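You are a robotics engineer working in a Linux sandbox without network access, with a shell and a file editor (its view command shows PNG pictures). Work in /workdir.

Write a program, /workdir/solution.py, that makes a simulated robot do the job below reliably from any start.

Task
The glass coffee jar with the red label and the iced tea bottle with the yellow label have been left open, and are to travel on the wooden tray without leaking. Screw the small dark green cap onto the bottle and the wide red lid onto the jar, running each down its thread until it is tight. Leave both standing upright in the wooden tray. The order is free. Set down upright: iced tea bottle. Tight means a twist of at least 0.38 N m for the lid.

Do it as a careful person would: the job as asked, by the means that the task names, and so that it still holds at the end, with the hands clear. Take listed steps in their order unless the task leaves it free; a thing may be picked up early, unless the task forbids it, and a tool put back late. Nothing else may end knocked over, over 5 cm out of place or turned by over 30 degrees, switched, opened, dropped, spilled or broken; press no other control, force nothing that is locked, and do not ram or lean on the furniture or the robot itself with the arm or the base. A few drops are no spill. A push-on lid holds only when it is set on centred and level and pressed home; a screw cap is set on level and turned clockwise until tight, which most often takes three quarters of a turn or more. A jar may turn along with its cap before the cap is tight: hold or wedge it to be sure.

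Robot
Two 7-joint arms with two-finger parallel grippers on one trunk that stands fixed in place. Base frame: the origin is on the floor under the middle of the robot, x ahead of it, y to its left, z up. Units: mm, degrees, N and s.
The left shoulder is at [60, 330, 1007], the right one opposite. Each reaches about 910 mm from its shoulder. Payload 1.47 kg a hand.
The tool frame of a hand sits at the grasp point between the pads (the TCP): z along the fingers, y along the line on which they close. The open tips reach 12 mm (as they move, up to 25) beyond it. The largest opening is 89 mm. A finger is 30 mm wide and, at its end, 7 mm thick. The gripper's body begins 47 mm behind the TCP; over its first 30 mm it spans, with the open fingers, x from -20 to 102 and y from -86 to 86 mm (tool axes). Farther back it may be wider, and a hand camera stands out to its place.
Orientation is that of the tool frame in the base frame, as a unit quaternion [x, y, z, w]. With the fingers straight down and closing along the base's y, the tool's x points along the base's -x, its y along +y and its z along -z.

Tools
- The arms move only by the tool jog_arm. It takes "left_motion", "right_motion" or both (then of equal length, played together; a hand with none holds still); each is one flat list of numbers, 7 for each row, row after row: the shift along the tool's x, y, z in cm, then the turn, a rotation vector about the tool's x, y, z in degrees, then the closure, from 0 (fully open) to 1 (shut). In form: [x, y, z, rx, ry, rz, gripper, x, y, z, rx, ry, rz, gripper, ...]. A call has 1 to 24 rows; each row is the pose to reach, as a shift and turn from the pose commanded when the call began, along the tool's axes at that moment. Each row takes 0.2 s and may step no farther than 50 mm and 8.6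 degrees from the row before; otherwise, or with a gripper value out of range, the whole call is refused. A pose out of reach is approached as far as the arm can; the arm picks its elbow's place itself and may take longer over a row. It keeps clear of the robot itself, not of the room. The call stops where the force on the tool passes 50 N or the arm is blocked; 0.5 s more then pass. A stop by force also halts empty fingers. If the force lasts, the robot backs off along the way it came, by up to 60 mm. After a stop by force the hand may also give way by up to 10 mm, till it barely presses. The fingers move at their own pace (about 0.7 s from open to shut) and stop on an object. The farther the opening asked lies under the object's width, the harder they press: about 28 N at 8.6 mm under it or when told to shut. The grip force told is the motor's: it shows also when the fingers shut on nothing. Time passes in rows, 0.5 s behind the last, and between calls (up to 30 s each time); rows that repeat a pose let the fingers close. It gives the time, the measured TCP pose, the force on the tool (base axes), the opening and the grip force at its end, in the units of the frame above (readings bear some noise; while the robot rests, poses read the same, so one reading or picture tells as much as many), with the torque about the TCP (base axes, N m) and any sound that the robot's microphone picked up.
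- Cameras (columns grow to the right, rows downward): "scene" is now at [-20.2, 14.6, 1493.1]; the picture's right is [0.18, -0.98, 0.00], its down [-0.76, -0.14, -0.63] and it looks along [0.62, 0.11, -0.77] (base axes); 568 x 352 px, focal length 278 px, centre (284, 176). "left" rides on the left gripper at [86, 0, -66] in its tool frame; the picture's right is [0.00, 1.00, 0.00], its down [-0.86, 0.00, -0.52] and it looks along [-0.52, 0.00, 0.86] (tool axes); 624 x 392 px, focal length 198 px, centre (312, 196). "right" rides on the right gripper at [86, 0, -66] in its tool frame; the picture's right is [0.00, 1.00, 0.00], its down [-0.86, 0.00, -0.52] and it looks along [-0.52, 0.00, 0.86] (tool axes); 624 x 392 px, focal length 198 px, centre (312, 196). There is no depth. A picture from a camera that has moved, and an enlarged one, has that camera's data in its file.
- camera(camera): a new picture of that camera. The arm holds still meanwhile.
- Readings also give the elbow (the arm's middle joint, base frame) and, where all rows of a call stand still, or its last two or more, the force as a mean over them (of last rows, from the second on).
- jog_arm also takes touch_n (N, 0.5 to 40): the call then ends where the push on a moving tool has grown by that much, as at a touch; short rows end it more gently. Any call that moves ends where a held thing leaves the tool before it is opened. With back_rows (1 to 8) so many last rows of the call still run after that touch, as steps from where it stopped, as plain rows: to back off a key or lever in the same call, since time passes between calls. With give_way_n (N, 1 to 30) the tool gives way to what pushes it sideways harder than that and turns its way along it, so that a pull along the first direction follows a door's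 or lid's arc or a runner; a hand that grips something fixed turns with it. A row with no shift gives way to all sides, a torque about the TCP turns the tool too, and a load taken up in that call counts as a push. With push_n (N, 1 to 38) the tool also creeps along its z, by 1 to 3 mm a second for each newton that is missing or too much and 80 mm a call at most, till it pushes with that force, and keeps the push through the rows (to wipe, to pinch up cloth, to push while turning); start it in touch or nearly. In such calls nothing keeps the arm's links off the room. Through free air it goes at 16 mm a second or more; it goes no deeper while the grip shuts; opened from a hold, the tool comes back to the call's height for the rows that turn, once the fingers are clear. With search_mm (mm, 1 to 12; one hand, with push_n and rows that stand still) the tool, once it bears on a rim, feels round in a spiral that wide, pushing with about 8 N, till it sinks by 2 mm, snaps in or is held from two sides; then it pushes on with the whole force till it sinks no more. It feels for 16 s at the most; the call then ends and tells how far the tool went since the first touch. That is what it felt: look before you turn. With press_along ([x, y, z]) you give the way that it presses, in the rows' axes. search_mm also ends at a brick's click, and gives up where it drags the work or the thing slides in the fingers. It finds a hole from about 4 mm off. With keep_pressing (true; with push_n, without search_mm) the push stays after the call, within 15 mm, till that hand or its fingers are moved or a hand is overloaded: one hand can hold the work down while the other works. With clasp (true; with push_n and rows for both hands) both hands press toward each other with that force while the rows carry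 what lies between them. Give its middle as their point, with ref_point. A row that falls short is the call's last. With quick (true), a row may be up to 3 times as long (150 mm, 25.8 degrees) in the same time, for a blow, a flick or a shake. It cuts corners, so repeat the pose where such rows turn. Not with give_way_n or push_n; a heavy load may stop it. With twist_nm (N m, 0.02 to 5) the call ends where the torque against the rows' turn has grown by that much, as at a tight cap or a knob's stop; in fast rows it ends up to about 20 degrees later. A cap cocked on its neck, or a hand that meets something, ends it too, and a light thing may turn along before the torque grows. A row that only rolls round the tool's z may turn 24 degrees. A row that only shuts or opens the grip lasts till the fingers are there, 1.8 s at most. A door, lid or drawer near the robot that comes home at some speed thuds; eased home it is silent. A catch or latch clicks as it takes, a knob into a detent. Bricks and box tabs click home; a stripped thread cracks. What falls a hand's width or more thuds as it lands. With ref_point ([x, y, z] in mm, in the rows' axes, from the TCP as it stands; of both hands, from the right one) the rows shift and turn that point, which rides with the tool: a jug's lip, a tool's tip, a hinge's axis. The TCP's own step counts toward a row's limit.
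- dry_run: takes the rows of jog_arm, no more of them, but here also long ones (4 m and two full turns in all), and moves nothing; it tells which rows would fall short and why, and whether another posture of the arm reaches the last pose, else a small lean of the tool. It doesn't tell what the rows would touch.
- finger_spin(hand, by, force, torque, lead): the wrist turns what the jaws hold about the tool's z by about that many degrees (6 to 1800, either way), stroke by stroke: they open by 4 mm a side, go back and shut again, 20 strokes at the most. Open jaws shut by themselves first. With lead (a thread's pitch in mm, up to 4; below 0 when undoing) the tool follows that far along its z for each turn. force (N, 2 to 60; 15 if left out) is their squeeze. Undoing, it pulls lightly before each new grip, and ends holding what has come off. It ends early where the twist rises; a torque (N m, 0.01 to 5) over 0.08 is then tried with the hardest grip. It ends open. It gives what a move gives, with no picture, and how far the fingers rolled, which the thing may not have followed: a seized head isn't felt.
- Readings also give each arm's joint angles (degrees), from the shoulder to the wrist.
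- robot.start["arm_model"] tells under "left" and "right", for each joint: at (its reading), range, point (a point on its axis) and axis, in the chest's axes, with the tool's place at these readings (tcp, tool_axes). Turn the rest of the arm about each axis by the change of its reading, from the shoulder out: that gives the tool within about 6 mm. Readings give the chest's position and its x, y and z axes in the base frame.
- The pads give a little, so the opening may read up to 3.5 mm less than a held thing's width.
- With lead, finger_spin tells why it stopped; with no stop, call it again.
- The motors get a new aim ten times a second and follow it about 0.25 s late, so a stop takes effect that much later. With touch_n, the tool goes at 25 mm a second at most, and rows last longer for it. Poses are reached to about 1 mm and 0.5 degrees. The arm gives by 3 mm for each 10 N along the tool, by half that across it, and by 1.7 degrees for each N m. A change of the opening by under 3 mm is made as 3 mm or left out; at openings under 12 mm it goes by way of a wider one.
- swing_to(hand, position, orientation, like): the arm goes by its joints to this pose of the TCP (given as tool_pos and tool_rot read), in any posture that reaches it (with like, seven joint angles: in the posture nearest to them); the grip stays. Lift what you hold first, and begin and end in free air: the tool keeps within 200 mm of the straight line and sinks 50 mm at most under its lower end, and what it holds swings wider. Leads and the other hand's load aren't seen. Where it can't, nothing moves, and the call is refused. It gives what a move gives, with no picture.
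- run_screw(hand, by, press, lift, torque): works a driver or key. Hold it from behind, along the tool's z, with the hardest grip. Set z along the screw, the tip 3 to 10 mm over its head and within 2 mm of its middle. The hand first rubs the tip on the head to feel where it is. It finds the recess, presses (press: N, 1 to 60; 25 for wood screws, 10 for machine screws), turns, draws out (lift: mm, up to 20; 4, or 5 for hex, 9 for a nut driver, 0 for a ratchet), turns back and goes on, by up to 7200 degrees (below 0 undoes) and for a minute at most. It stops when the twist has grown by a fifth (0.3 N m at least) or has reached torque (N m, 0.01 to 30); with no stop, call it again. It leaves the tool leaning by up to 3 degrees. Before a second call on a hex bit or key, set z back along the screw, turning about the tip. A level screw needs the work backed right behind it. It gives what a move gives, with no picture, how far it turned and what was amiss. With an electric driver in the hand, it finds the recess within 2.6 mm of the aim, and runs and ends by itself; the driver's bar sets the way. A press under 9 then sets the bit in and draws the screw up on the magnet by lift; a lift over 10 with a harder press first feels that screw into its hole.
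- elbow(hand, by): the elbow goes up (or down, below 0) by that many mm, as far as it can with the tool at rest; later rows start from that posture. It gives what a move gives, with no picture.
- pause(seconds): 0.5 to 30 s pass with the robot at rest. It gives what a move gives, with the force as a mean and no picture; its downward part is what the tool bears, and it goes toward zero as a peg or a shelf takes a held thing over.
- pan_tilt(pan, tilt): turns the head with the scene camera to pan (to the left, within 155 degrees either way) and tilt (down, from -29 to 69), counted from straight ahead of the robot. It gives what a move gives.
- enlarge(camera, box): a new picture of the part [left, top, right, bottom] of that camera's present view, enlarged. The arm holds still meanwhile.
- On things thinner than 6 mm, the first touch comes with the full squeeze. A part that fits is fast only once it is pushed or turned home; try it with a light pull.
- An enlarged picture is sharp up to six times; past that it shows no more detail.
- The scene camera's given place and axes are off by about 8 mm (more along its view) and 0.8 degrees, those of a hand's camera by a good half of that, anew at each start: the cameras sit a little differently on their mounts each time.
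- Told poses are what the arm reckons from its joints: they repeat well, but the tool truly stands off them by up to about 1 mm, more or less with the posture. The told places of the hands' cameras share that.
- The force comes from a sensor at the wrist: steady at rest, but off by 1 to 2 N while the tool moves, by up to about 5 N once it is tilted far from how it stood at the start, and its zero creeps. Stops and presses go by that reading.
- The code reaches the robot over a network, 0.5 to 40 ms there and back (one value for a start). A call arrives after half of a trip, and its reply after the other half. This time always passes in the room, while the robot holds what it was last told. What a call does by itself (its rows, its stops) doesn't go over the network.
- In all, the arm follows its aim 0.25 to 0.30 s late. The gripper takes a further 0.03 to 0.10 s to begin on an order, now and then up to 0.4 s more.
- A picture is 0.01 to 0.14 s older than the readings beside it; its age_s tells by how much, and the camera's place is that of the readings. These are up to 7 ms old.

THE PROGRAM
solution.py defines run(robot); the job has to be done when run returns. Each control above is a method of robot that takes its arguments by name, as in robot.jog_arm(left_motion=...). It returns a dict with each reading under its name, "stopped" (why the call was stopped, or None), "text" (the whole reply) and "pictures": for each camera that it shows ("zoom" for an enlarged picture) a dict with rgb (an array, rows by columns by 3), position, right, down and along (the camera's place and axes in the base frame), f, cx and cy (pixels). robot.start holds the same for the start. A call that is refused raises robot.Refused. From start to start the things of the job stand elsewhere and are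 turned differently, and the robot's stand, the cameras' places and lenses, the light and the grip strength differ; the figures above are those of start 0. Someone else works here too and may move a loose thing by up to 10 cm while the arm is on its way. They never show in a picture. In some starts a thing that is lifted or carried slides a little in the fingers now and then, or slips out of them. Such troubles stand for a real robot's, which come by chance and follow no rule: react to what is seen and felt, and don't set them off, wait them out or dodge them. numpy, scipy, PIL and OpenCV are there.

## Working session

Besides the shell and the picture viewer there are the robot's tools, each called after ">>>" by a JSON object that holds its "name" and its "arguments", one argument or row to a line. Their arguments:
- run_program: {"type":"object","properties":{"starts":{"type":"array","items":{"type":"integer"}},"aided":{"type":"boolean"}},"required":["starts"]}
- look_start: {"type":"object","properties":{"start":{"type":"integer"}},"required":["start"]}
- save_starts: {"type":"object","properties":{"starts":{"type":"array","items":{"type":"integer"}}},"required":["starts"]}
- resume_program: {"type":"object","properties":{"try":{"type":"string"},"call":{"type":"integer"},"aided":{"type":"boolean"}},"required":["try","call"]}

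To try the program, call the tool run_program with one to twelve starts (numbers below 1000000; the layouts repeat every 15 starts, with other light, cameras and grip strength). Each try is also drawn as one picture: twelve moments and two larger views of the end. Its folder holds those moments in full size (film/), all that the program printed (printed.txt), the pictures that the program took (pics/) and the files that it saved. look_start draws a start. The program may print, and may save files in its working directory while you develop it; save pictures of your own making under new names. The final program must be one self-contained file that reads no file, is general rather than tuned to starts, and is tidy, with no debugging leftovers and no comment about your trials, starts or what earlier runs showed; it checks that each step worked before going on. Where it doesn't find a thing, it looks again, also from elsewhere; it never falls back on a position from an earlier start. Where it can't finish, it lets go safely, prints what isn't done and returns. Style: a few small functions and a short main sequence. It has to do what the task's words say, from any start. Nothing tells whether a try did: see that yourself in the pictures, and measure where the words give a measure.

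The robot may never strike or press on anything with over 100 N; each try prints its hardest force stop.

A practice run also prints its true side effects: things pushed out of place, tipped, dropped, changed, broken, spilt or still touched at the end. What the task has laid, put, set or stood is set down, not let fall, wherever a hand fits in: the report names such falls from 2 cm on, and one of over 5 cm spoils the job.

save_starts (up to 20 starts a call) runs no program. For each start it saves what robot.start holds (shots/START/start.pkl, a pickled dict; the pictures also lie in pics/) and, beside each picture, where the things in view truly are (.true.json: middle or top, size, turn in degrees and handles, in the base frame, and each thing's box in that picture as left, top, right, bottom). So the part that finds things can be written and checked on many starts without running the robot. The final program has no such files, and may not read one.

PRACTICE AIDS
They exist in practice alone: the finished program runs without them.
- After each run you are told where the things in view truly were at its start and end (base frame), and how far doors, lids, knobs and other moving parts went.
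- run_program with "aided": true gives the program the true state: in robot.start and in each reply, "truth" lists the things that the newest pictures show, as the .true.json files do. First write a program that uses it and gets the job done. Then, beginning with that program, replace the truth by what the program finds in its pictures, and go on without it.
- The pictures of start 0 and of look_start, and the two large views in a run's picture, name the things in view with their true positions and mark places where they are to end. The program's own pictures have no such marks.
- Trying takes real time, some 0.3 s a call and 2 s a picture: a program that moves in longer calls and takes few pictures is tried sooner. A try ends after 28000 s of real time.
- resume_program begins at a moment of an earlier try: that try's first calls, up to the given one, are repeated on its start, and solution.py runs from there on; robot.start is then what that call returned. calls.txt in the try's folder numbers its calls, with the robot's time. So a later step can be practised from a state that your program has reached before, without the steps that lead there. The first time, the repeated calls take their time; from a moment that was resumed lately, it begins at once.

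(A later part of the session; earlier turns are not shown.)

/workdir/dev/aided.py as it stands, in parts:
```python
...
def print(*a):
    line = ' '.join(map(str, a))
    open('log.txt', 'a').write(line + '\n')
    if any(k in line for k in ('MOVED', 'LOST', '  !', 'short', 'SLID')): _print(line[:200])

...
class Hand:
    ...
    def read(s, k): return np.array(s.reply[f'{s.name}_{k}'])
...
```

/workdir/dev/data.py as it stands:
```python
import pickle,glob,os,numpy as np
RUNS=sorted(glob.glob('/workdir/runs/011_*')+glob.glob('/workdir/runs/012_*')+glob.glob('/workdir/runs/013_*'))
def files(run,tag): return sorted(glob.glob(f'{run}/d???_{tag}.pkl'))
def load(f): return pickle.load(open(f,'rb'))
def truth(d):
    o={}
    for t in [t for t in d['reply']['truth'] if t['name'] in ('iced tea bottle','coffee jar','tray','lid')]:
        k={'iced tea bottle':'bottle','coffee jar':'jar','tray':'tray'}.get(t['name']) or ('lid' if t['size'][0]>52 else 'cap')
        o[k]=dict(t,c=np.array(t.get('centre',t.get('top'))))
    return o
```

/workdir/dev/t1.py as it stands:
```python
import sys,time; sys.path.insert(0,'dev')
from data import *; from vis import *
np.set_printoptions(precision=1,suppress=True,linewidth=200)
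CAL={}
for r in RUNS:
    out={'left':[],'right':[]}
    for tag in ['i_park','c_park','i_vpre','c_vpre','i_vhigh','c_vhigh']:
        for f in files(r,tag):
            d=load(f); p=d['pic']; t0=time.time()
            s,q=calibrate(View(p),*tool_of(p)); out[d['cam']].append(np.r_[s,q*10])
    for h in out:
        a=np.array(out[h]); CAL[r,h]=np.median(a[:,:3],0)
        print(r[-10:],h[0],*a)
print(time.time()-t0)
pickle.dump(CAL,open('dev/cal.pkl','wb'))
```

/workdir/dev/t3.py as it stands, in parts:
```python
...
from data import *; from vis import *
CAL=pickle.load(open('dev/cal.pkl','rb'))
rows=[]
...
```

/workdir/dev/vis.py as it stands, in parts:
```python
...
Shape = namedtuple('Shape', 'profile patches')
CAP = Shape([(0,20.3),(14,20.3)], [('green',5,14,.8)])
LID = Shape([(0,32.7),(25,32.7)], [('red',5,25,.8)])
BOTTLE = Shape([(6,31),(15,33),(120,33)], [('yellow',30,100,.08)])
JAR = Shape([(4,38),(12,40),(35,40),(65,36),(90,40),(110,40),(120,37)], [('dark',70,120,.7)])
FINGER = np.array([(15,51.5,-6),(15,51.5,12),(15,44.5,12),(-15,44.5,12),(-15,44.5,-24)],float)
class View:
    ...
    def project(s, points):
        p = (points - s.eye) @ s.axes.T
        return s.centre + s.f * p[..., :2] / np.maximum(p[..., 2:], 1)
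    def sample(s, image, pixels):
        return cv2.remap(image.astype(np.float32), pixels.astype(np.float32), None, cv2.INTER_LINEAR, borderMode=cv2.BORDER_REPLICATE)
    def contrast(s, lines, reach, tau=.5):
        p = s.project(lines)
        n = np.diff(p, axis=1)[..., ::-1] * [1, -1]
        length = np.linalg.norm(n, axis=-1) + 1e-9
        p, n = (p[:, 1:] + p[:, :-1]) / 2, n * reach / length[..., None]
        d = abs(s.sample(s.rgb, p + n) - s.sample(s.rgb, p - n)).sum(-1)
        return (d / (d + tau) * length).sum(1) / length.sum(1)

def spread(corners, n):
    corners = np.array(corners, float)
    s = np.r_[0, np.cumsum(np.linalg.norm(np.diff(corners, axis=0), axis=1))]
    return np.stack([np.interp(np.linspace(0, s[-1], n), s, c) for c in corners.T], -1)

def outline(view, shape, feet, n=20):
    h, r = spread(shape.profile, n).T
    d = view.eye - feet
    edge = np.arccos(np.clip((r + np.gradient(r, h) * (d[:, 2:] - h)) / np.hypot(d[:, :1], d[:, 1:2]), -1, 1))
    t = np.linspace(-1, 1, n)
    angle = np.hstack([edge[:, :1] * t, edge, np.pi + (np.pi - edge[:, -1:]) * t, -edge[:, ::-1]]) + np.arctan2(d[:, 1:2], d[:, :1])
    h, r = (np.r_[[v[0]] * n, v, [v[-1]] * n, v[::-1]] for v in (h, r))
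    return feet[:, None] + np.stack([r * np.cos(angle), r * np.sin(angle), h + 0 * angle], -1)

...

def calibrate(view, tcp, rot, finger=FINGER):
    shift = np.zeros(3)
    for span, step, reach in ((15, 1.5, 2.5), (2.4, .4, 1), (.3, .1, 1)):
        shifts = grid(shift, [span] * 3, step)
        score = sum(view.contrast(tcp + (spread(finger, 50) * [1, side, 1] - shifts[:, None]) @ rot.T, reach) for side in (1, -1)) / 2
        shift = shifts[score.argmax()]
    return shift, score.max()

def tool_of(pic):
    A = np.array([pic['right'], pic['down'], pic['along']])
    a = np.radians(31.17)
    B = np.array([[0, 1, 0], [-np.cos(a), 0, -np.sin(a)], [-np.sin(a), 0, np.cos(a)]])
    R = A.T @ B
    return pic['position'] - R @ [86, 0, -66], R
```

View /workdir/v.png

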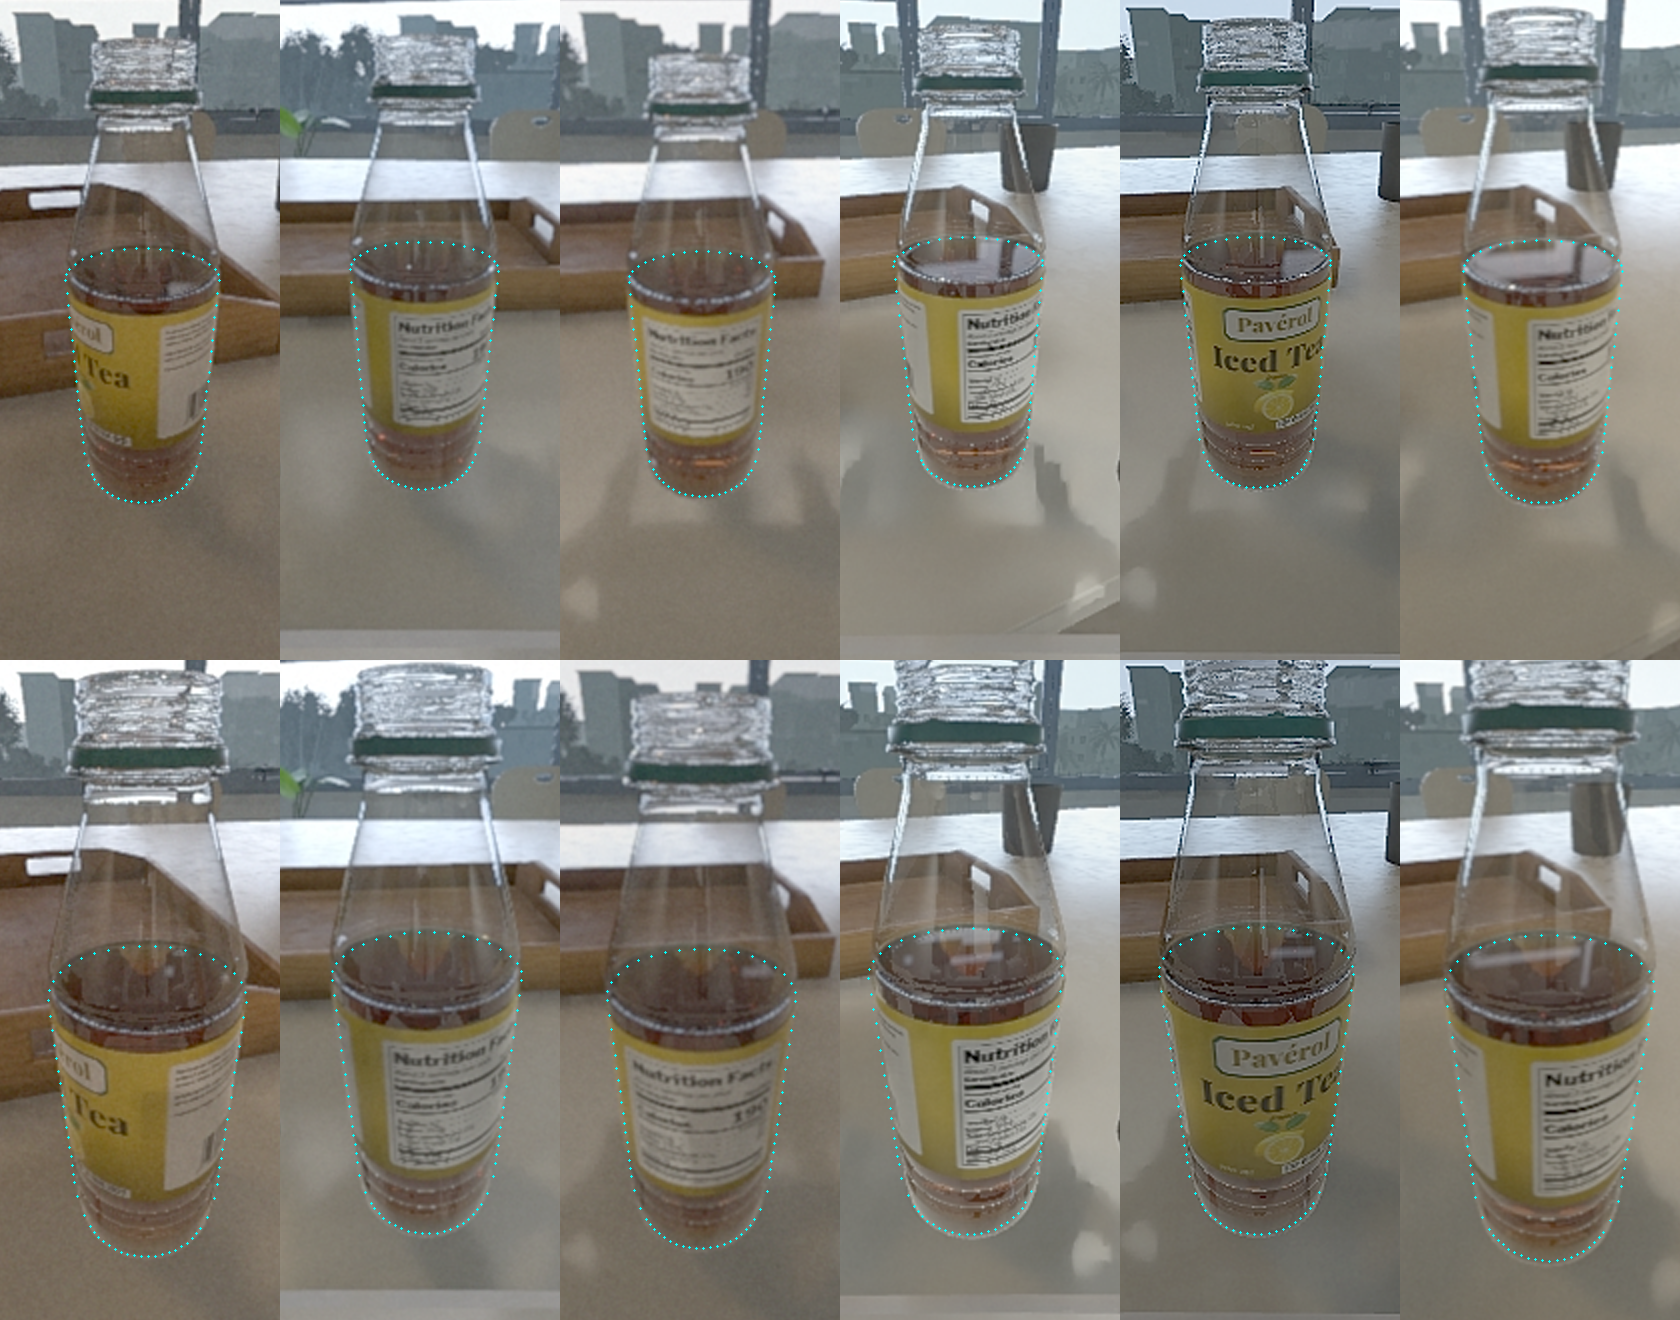

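View /workdir/v2.png

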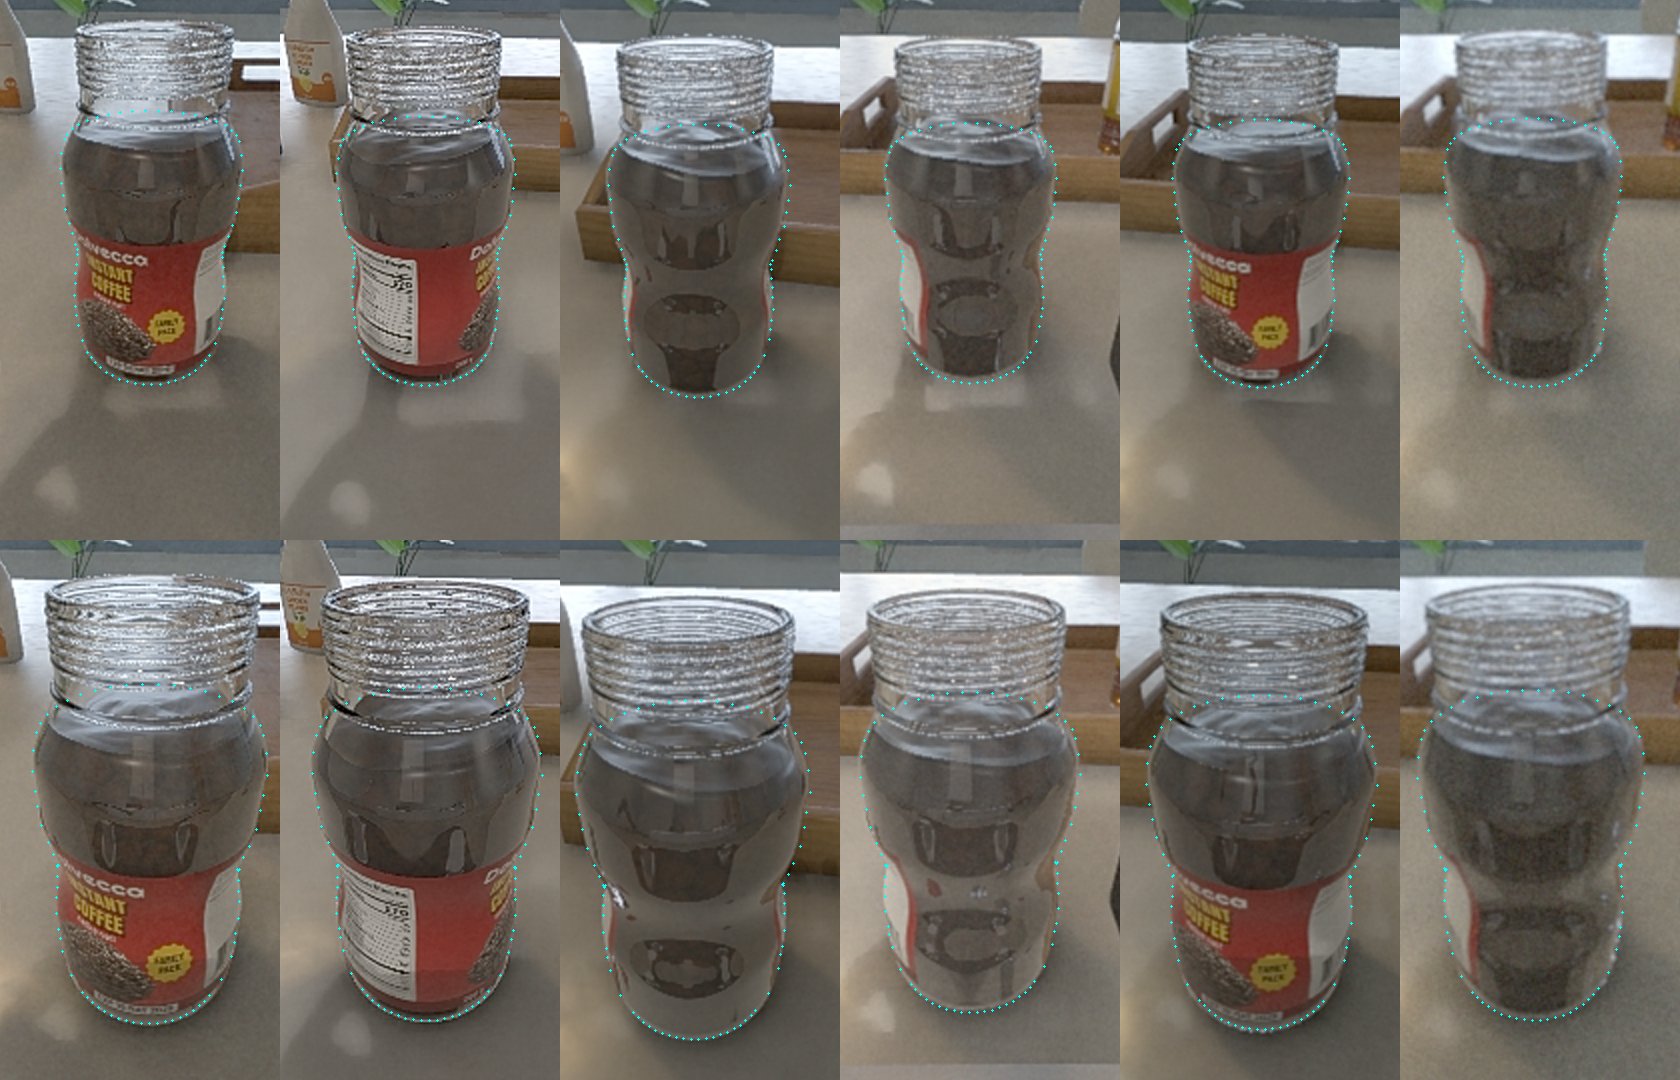

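```bash
cd /workdir && cat > dev/t4.py <<'EOF'
import sys,time; sys.path.insert(0,'dev')
from data import *; from vis import *
CAL=pickle.load(open('dev/cal.pkl','rb'))
out=[]
for t,k,H in (('i_','bottle',210),('c_','jar',210)):
    hs=np.arange(H,-3,-.5); rs=np.arange(12,45,.5)
    h,r=[a.reshape(-1,1) for a in np.meshgrid(hs,rs,indexing='ij')]
    for kind in ('side','near','far'):
      for tags in (('vpre','vnear'),('vhigh',)):
        acc=0;n=0
        for run in RUNS:
          for tag in tags:
            for f in files(run,t+tag):
                d=load(f); p=d['pic']; T=truth(d); tcp,R=tool_of(p); v=View(p,R@CAL[run,d['cam']])
                foot=np.r_[T[k]['c'][:2],900]; e=v.eye-foot; phi=np.arctan2(e[1],e[0]); al=np.arccos(r/np.hypot(*e[:2]))
                u=np.linspace(-1,1,14)
                mk=lambda a,hh: foot+np.stack([r*np.cos(a+phi),r*np.sin(a+phi),hh+0*a],-1)
                if kind=='side': c=(v.contrast(mk(al+0*u[:3],h+np.array([-1,0,1])),1)+v.contrast(mk(-al+0*u[:3],h+np.array([-1,0,1])),1))/2
                elif kind=='near': c=v.contrast(mk(al*u,h),1)
                else: c=v.contrast(mk(np.pi+(np.pi-al)*u,h),1)
                acc=acc+c;n+=1
        m=(acc/n).reshape(len(hs),len(rs))
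        pk=(m==cv2.dilate(m,np.ones((9,9))))
        o=sorted([(round(float(m[i,j]),2),float(hs[i]),float(rs[j])) for i,j in zip(*np.nonzero(pk))],reverse=True)[:14]
        print(k,kind,tags[0],sorted(o,key=lambda a:a[1]))
        im=cv2.applyColorMap(np.clip((m-.1)*400,0,255).astype(np.uint8),cv2.COLORMAP_INFERNO); im=cv2.resize(im,None,fx=2,fy=2)
        for a in range(0,H,20): cv2.putText(im,str(a),(0,int((H-a)*4)),0,.35,(255,255,255)); 
        for a in (20,30,40): cv2.line(im,((a-12)*4+1,0),((a-12)*4+1,10),(255,255,255))
        out.append(im)
cv2.imwrite('v.png',np.hstack(out))
EOF
python3 dev/t4.py
```

```text
bottle side vpre [(0.47, 1.0, 29.5), (0.46, 81.5, 33.0), (0.46, 89.0, 33.0), (0.48, 101.0, 33.0), (0.5, 106.5, 33.0), (0.57, 120.0, 30.0), (0.44, 133.0, 30.0), (0.63, 161.0, 22.0), (0.72, 173.0, 17.5), (0.65, 178.0, 17.0), (0.61, 186.5, 19.0), (0.52, 191.5, 12.5), (0.63, 193.5, 17.0), (0.63, 200.5, 17.0)]
bottle side vhigh [(0.36, 32.5, 29.5), (0.39, 44.0, 30.5), (0.39, 47.0, 30.5), (0.4, 55.0, 31.0), (0.4, 61.0, 32.5), (0.55, 104.0, 29.5), (0.45, 137.0, 29.0), (0.44, 146.5, 26.0), (0.42, 152.5, 23.0), (0.4, 164.5, 12.5), (0.41, 174.5, 12.0), (0.55, 179.5, 19.5), (0.39, 195.0, 19.0), (0.38, 197.5, 13.0)]
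bottle near vpre [(0.44, 2.0, 29.0), (0.43, 52.5, 32.5), (0.43, 106.5, 12.0), (0.52, 117.0, 33.0), (0.57, 121.5, 30.5), (0.7, 177.5, 12.5), (0.69, 180.5, 12.0), (0.43, 180.5, 41.5), (0.69, 181.0, 15.5), (0.7, 185.0, 12.0), (0.69, 189.5, 13.5), (0.59, 192.5, 16.0), (0.64, 202.5, 16.0), (0.62, 203.0, 12.0)]
bottle near vhigh [(0.35, 2.0, 28.0), (0.35, 6.0, 29.0), (0.33, 13.5, 20.5), (0.35, 25.5, 22.5), (0.36, 39.5, 27.0), (0.37, 49.5, 31.0), (0.37, 55.5, 33.0), (0.43, 74.5, 12.0), (0.36, 95.5, 12.0), (0.31, 99.0, 33.0), (0.35, 100.5, 15.0), (0.53, 112.0, 30.5), (0.42, 133.5, 32.5), (0.48, 191.0, 20.0)]
bottle far vpre [(0.42, 161.5, 22.5), (0.41, 165.0, 21.5), (0.7, 176.5, 12.0), (0.48, 179.5, 34.0), (0.68, 180.0, 15.5), (0.48, 183.0, 32.0), (0.64, 185.0, 12.0), (0.63, 185.0, 14.5), (0.63, 190.0, 12.5), (0.58, 193.0, 16.0), (0.39, 197.5, 36.5), (0.42, 201.5, 32.5), (0.41, 202.0, 35.5), (0.59, 205.0, 12.0)]
bottle far vhigh [(0.31, 12.0, 25.0), (0.32, 20.5, 20.0), (0.32, 27.5, 18.0), (0.32, 28.0, 13.5), (0.33, 32.5, 12.0), (0.43, 124.0, 31.5), (0.43, 132.0, 28.0), (0.38, 141.5, 24.5), (0.37, 145.0, 18.5), (0.38, 149.5, 17.5), (0.37, 155.0, 14.0), (0.38, 177.5, 20.0), (0.41, 185.0, 20.0), (0.44, 192.5, 13.0)]
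jar side vpre [(0.48, 38.5, 39.5), (0.5, 75.5, 37.5), (0.49, 85.5, 39.0), (0.48, 106.0, 37.5), (0.48, 108.5, 38.0), (0.53, 127.5, 32.0), (0.48, 128.0, 24.5), (0.49, 129.0, 28.0), (0.62, 136.5, 31.0), (0.51, 140.0, 25.0), (0.49, 151.5, 25.5), (0.67, 155.0, 29.5), (0.7, 159.0, 29.0), (0.7, 162.0, 29.0)]
jar side vhigh [(0.5, 76.5, 33.5), (0.5, 80.0, 34.5), (0.59, 107.5, 38.0), (0.51, 119.0, 26.0), (0.51, 123.5, 28.0), (0.52, 128.0, 37.5), (0.5, 136.5, 35.5), (0.48, 138.5, 22.0), (0.45, 143.0, 23.5), (0.53, 144.0, 30.0), (0.55, 154.0, 22.0), (0.49, 155.0, 26.0), (0.48, 155.5, 29.5), (0.48, 161.0, 30.0)]
jar near vpre [(0.61, 131.5, 26.5), (0.61, 134.0, 28.0), (0.57, 140.0, 14.0), (0.57, 153.5, 16.0), (0.59, 156.0, 26.5), (0.59, 157.0, 29.5), (0.59, 160.5, 13.5), (0.6, 161.5, 18.5), (0.62, 162.0, 22.0), (0.64, 163.0, 28.0), (0.67, 166.5, 13.0), (0.65, 166.5, 18.5), (0.61, 167.5, 25.0), (0.59, 167.5, 29.0)]
jar near vhigh [(0.44, 16.0, 39.0), (0.42, 42.0, 39.5), (0.42, 76.0, 36.0), (0.44, 88.5, 39.5), (0.41, 109.0, 38.5), (0.41, 125.5, 13.5), (0.43, 136.5, 20.0), (0.43, 140.5, 22.5), (0.43, 143.0, 24.0), (0.42, 148.5, 27.5), (0.43, 153.0, 29.5), (0.43, 156.5, 31.5), (0.5, 164.0, 28.0), (0.49, 167.0, 30.0)]
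jar far vpre [(0.54, 122.5, 31.5), (0.53, 137.5, 30.5), (0.53, 139.0, 12.0), (0.53, 140.5, 19.0), (0.53, 142.0, 30.5), (0.53, 144.5, 19.5), (0.54, 148.5, 29.5), (0.54, 149.0, 15.0), (0.55, 149.5, 25.0), (0.54, 150.0, 21.5), (0.56, 159.0, 12.5), (0.72, 163.0, 29.0), (0.71, 164.0, 19.0), (0.71, 164.5, 13.5)]
jar far vhigh [(0.33, 53.5, 37.5), (0.34, 68.5, 40.0), (0.32, 77.5, 41.5), (0.33, 86.0, 14.0), (0.33, 91.0, 12.0), (0.32, 106.0, 12.0), (0.5, 113.0, 39.0), (0.47, 125.0, 30.0), (0.47, 130.5, 27.5), (0.46, 136.0, 24.5), (0.36, 138.5, 33.0), (0.46, 140.0, 24.0), (0.36, 149.0, 13.0), (0.37, 163.5, 30.0)]
```

View /workdir/v.png

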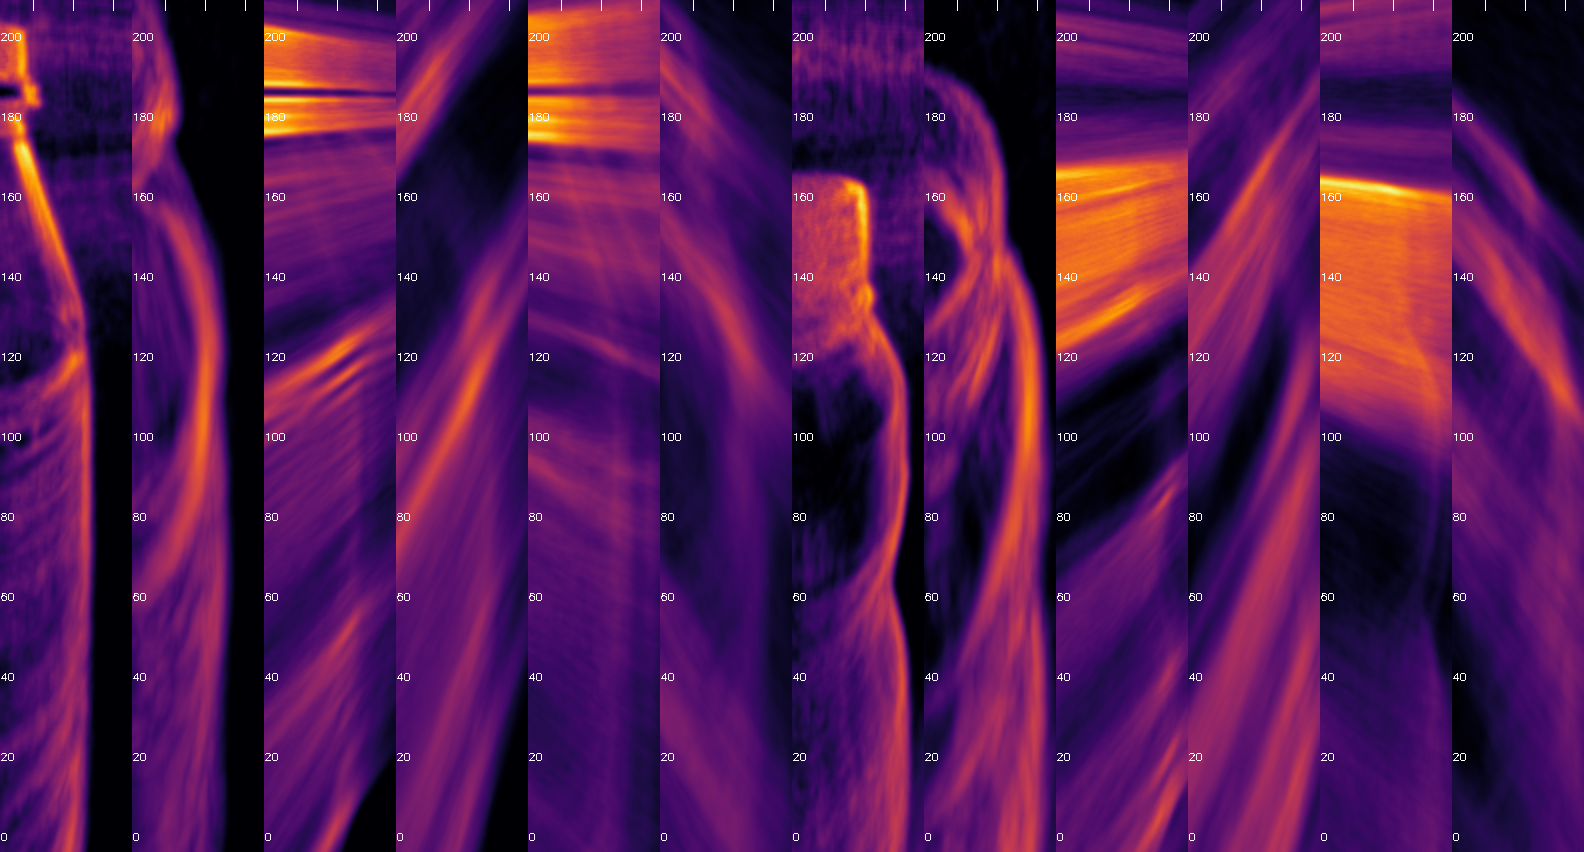

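```bash
cd /workdir && python3 - <<'EOF'
s=open('dev/vis.py').read()
s=s.replace("BOTTLE = Shape([(6,31),(15,33),(120,33)]","BOTTLE = Shape([(2,29),(12,32.8),(115,32.8),(130,31),(175,17.8),(202,17.3)]")
s=s.replace("JAR = Shape([(4,38),(12,40),(35,40),(65,36),(90,40),(110,40),(120,37)]","JAR = Shape([(4,37.5),(12,39.7),(42,39.7),(62,36),(88,40),(110,39.3),(120,36.5),(132,30.5),(162.5,29.8)]")
i=s.index("        d = abs(s.sample"); j=s.index("def spread")
s=s[:i]+'''        a, b, c = (s.sample(s.rgb, p + k * n) for k in (-1, 1, P['out']))
        d, e = abs(a - b).sum(-1), abs(b - c).sum(-1)
        return ((d / (d + tau) - P['k'] * e / (e + tau)) * length).sum(1) / length.sum(1)

P = dict(out=3, k=1, tau=.5, n=30)
'''+s[j:]
s=s.replace("def contrast(s, lines, reach, tau=.5):","def contrast(s, lines, reach):\n        tau = P['tau']")
s=s.replace("def outline(view, shape, feet, n=20):","def outline(view, shape, feet):\n    n = P['n']")
s=s.replace("[1, -1]\n        length","[-1, 1]\n        length")
s=s.replace("(spread(finger, 50) * [1, side, 1] - shifts","((spread(finger, 50) * [1, side, 1])[::side * FS] - shifts")
s=s.replace("def calibrate","FS=1\ndef calibrate")
s=s.replace("""        return cv2.remap(image.astype(np.float32), pixels.astype(np.float32), None, cv2.INTER_LINEAR, borderMode=cv2.BORDER_REPLICATE)""",
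"""        return np.concatenate([cv2.remap(image.astype(np.float32), part.astype(np.float32), None, cv2.INTER_LINEAR, borderMode=cv2.BORDER_REPLICATE) for part in np.array_split(pixels, len(pixels) // 30000 + 1)])""")
open('dev/vis.py','w').write(s)
EOF
python3 - <<'EOF'
import sys; sys.path.insert(0,'dev')
from t2 import *
import vis
d=load(files(RUNS[0],'i_caplow')[0]); p=d['pic']; tcp,R=tool_of(p); v=View(p,R@CAL[RUNS[0],d['cam']])
foot=truth(d)['cap']['c']-[0,0,7]
q=v.project(outline(v,CAP,foot[None]))[0]; n=np.diff(q,axis=0)[:,::-1]*[-1,1]
print('outward?',((q[1:]-q.mean(0))*n).sum())
for fs in (1,-1):
    vis.FS=fs; p=load(files(RUNS[0],'i_park')[0])['pic']; print(fs,calibrate(View(p),*tool_of(p)))
EOF
```

```text
outward? 4870.531716598971
1 (array([ 2.8, -1.2,  2.8]), np.float64(0.42390663612828794))
-1 (array([ 2. , -1. ,  4.7]), np.float64(0.40754012526727945))
```

```bash
cd /workdir && python3 dev/t1.py | awk 'NR%4==0' && python3 dev/t2.py
```

```text
012_start0 r [-2.8 -2.   4.5  3.8] [-2.7 -2.   4.6  3.8] [-2.8 -2.1  3.9  4.3] [-2.8 -2.   4.6  3.4]
12_start11 r [-0.8 -2.3 -0.   4.9] [-0.7 -2.3 -0.3  4.8] [-0.5 -2.4 -0.   4.7] [-0.1 -2.4 -0.3  4.4]
012_start2 r [ 2.1  2.9 -1.   4.5] [ 2.1  2.9 -0.7  4.3] [ 2.1  2.7 -1.   4.9] [ 2.3  2.8 -1.3  4.5]
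012_start4 r [-0.6  2.   2.7  4.8] [-0.6  2.   2.7  4.7] [-0.6  2.   2.6  5.1] [-7.7  7.   6.3  2.1]
012_start6 r [ 4.5  1.6 -6.5  4.7]
012_start8 r [ 4.5  1.3 -4.1  4.1] [ 4.4  1.3 -4.   4.2] [ 4.5  1.3 -3.9  4.6] [ 4.6  1.4 -4.1  4.1]
_start1010 r [-1.4  2.7  2.4  4.5]
_start1018 r [ 2.6 -0.6  0.6  4.7] [ 2.6 -0.6  0.4  4.7] [ 2.6 -0.7  0.3  4.7] [ 2.7 -0.6  0.2  4.2]
start20003 r [-0.5 -2.5 -1.3  4.8] [-0.5 -2.5 -1.2  4.7] [-0.3 -2.5 -1.3  5.2] [-0.2 -2.5 -1.2  4.5]
start31415 r [2.7 0.4 3.9 4.4]
i_caphigh cap     21 mean [ 0.5 -0.2  0.   4.3] sd [1.2 1.2 0.  0.5] min [-1.5 -2.1 -0.   3.5] max [2.6 3.  0.  5.2] t 0.03
i_caplow  cap     21 mean [ 0.7 -0.1  0.   4.2] sd [0.5 0.4 0.  0.5] min [-0.3 -0.6 -0.   2.3] max [1.8 0.7 0.  5.2] t 0.04
i_capat   cap     21 mean [ 0.7 -0.   0.   3.9] sd [0.4 0.4 0.  0.6] min [-0.1 -0.9 -0.   2.7] max [1.9 0.7 0.  5.2] t 0.05
i_caplift cap     21 mean [0.8 0.1 0.  3.5] sd [0.6 0.5 0.  0.8] min [-0.7 -0.7 -0.   1.8] max [2.  1.  0.  4.6] t 0.05
i_wait    cap     8 mean [ 0.7 -0.3  0.   2.3] sd [0.8 0.7 0.  0.4] min [-0.6 -1.3 -0.   1.7] max [2.  0.6 0.  2.8] t 0.06
i_nhigh   cap     20 mean [0.7 0.1 0.  2.9] sd [0.8 0.6 0.  0.4] min [-0.8 -1.1 -0.   2.1] max [2.2 1.1 0.  3.7] t 0.06
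i_chigh   cap     17 mean [-0.5 -0.6 -0.5  3.4] sd [0.7 0.8 0.7 0.7] min [-1.6 -2.2 -1.6  2.2] max [0.6 0.7 0.6 4.5] t 0.03
i_cnear   cap     17 mean [-0.2 -0.3 -0.2  3.2] sd [1.  0.7 1.  0.7] min [-1.4 -1.2 -1.4  2.1] max [2.  0.8 2.  4.5] t 0.04
i_placed  cap     17 mean [-1.1 -0.2 -1.1  2.3] sd [0.3 0.6 0.3 0.3] min [-1.6 -1.2 -1.6  1.8] max [-0.5  1.2 -0.5  2.7] t 0.03
c_caphigh lid     17 mean [ 1.   0.8 -0.   3.2] sd [1.1 1.2 0.  0.5] min [-0.6 -0.8 -0.   2.4] max [3.9 3.9 0.  4.1] t 0.03
c_caplow  lid     17 mean [1.1 0.3 0.  3. ] sd [0.5 0.5 0.  0.8] min [ 0.4 -0.6 -0.   1.2] max [2.2 1.  0.  4.4] t 0.05
c_capat   lid     17 mean [ 1.   0.  -0.   2.6] sd [0.8 1.  0.  0.6] min [-0.9 -1.5 -0.   1.5] max [2.8 2.2 0.  3.8] t 0.07
c_caplift lid     17 mean [ 1.2 -0.   0.   2.7] sd [0.7 0.8 0.  0.5] min [ 0.  -1.5 -0.   1.8] max [2.2 1.4 0.  3.9] t 0.06
c_wait    lid     6 mean [0.9 0.1 0.  3. ] sd [1.  0.7 0.  0.4] min [-0.2 -0.8 -0.   2.1] max [2.4 1.1 0.  3.5] t 0.07
c_nhigh   lid     17 mean [ 0.6 -0.1  0.   3.1] sd [1.  0.9 0.  0.4] min [-2.2 -1.7 -0.   2.4] max [2.7 1.2 0.  3.7] t 0.10
c_chigh   lid     17 mean [-0.7  0.4 -0.7  2.7] sd [1.6 1.1 1.6 0.7] min [-4.4 -1.4 -4.4  1.7] max [1.1 3.7 1.1 3.8] t 0.05
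c_cnear   lid     17 mean [-0.  -0.  -0.   2.7] sd [0.7 1.  0.8 0.5] min [-1.8 -1.1 -1.9  1.2] max [1.  2.6 1.  3.5] t 0.06
c_placed  lid     17 mean [-0.1  0.4 -0.1  1.9] sd [1.4 1.1 1.4 0.4] min [-2.3 -0.7 -2.3  1.3] max [1.8 4.3 1.8 3. ] t 0.06
i_vhigh   bottle  20 mean [-0.   3.6 -5.9  1.5] sd [ 0.  10.7  9.5  0.6] min [ -0.1  -3.8 -41.4   0. ] max [ 0.1 49.7  4.7  2.3] t 0.04
i_vpre    bottle  20 mean [ 0.   0.3 -5.9  2.1] sd [0.  1.  2.6 0.4] min [ -0.   -2.3 -10.9   1.6] max [ 0.1  2.  -1.2  3.3] t 0.05
i_vnear   bottle  20 mean [ 0.   0.2 -3.9  1.8] sd [0.  0.8 1.8 0.5] min [-0.  -1.1 -6.6  0.8] max [0.  2.2 1.4 2.6] t 0.05
c_vhigh   jar     17 mean [-0.  -0.9 -0.1  1.7] sd [0.  1.7 1.6 0.4] min [-0.  -6.4 -2.1  1.2] max [0.  2.7 3.7 2.6] t 0.04
c_vpre    jar     17 mean [ 0.   0.1 -0.3  2.6] sd [0.  0.9 0.9 0.7] min [-0.  -2.1 -2.   1.5] max [0.  1.7 1.4 3.8] t 0.05
c_vnear   jar     17 mean [-0.   0.4  0.2  2.2] sd [0.  1.1 4.5 0.5] min [-0.1 -0.6 -2.4  1.3] max [ 0.   4.5 16.8  2.9] t 0.05
i_scene   cap     21 mean [2.6 0.  0.  5.3] sd [8.9 8.6 0.  0.3] min [-14.1 -12.1   0.    4.9] max [15.5 20.2  0.   6. ] t 0.11
i_scene   lid     21 mean [2.2 1.  0.  4.4] sd [9.4 9.5 0.  0.3] min [-17.7 -18.4   0.    3.9] max [16.2 13.5  0.   5.1] t 0.11
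i_scene   bottle  21 mean [1.2 0.6 0.  2. ] sd [9.3 7.7 0.  0.5] min [-16.4 -12.7   0.    0.4] max [14.5 15.8  0.   2.8] t 0.14
i_scene   jar     21 mean [3.  0.8 0.  2.3] sd [10.4  8.4  0.   0.6] min [-16.2 -14.3   0.    1.2] max [23.  11.8  0.   3.5] t 0.21
```

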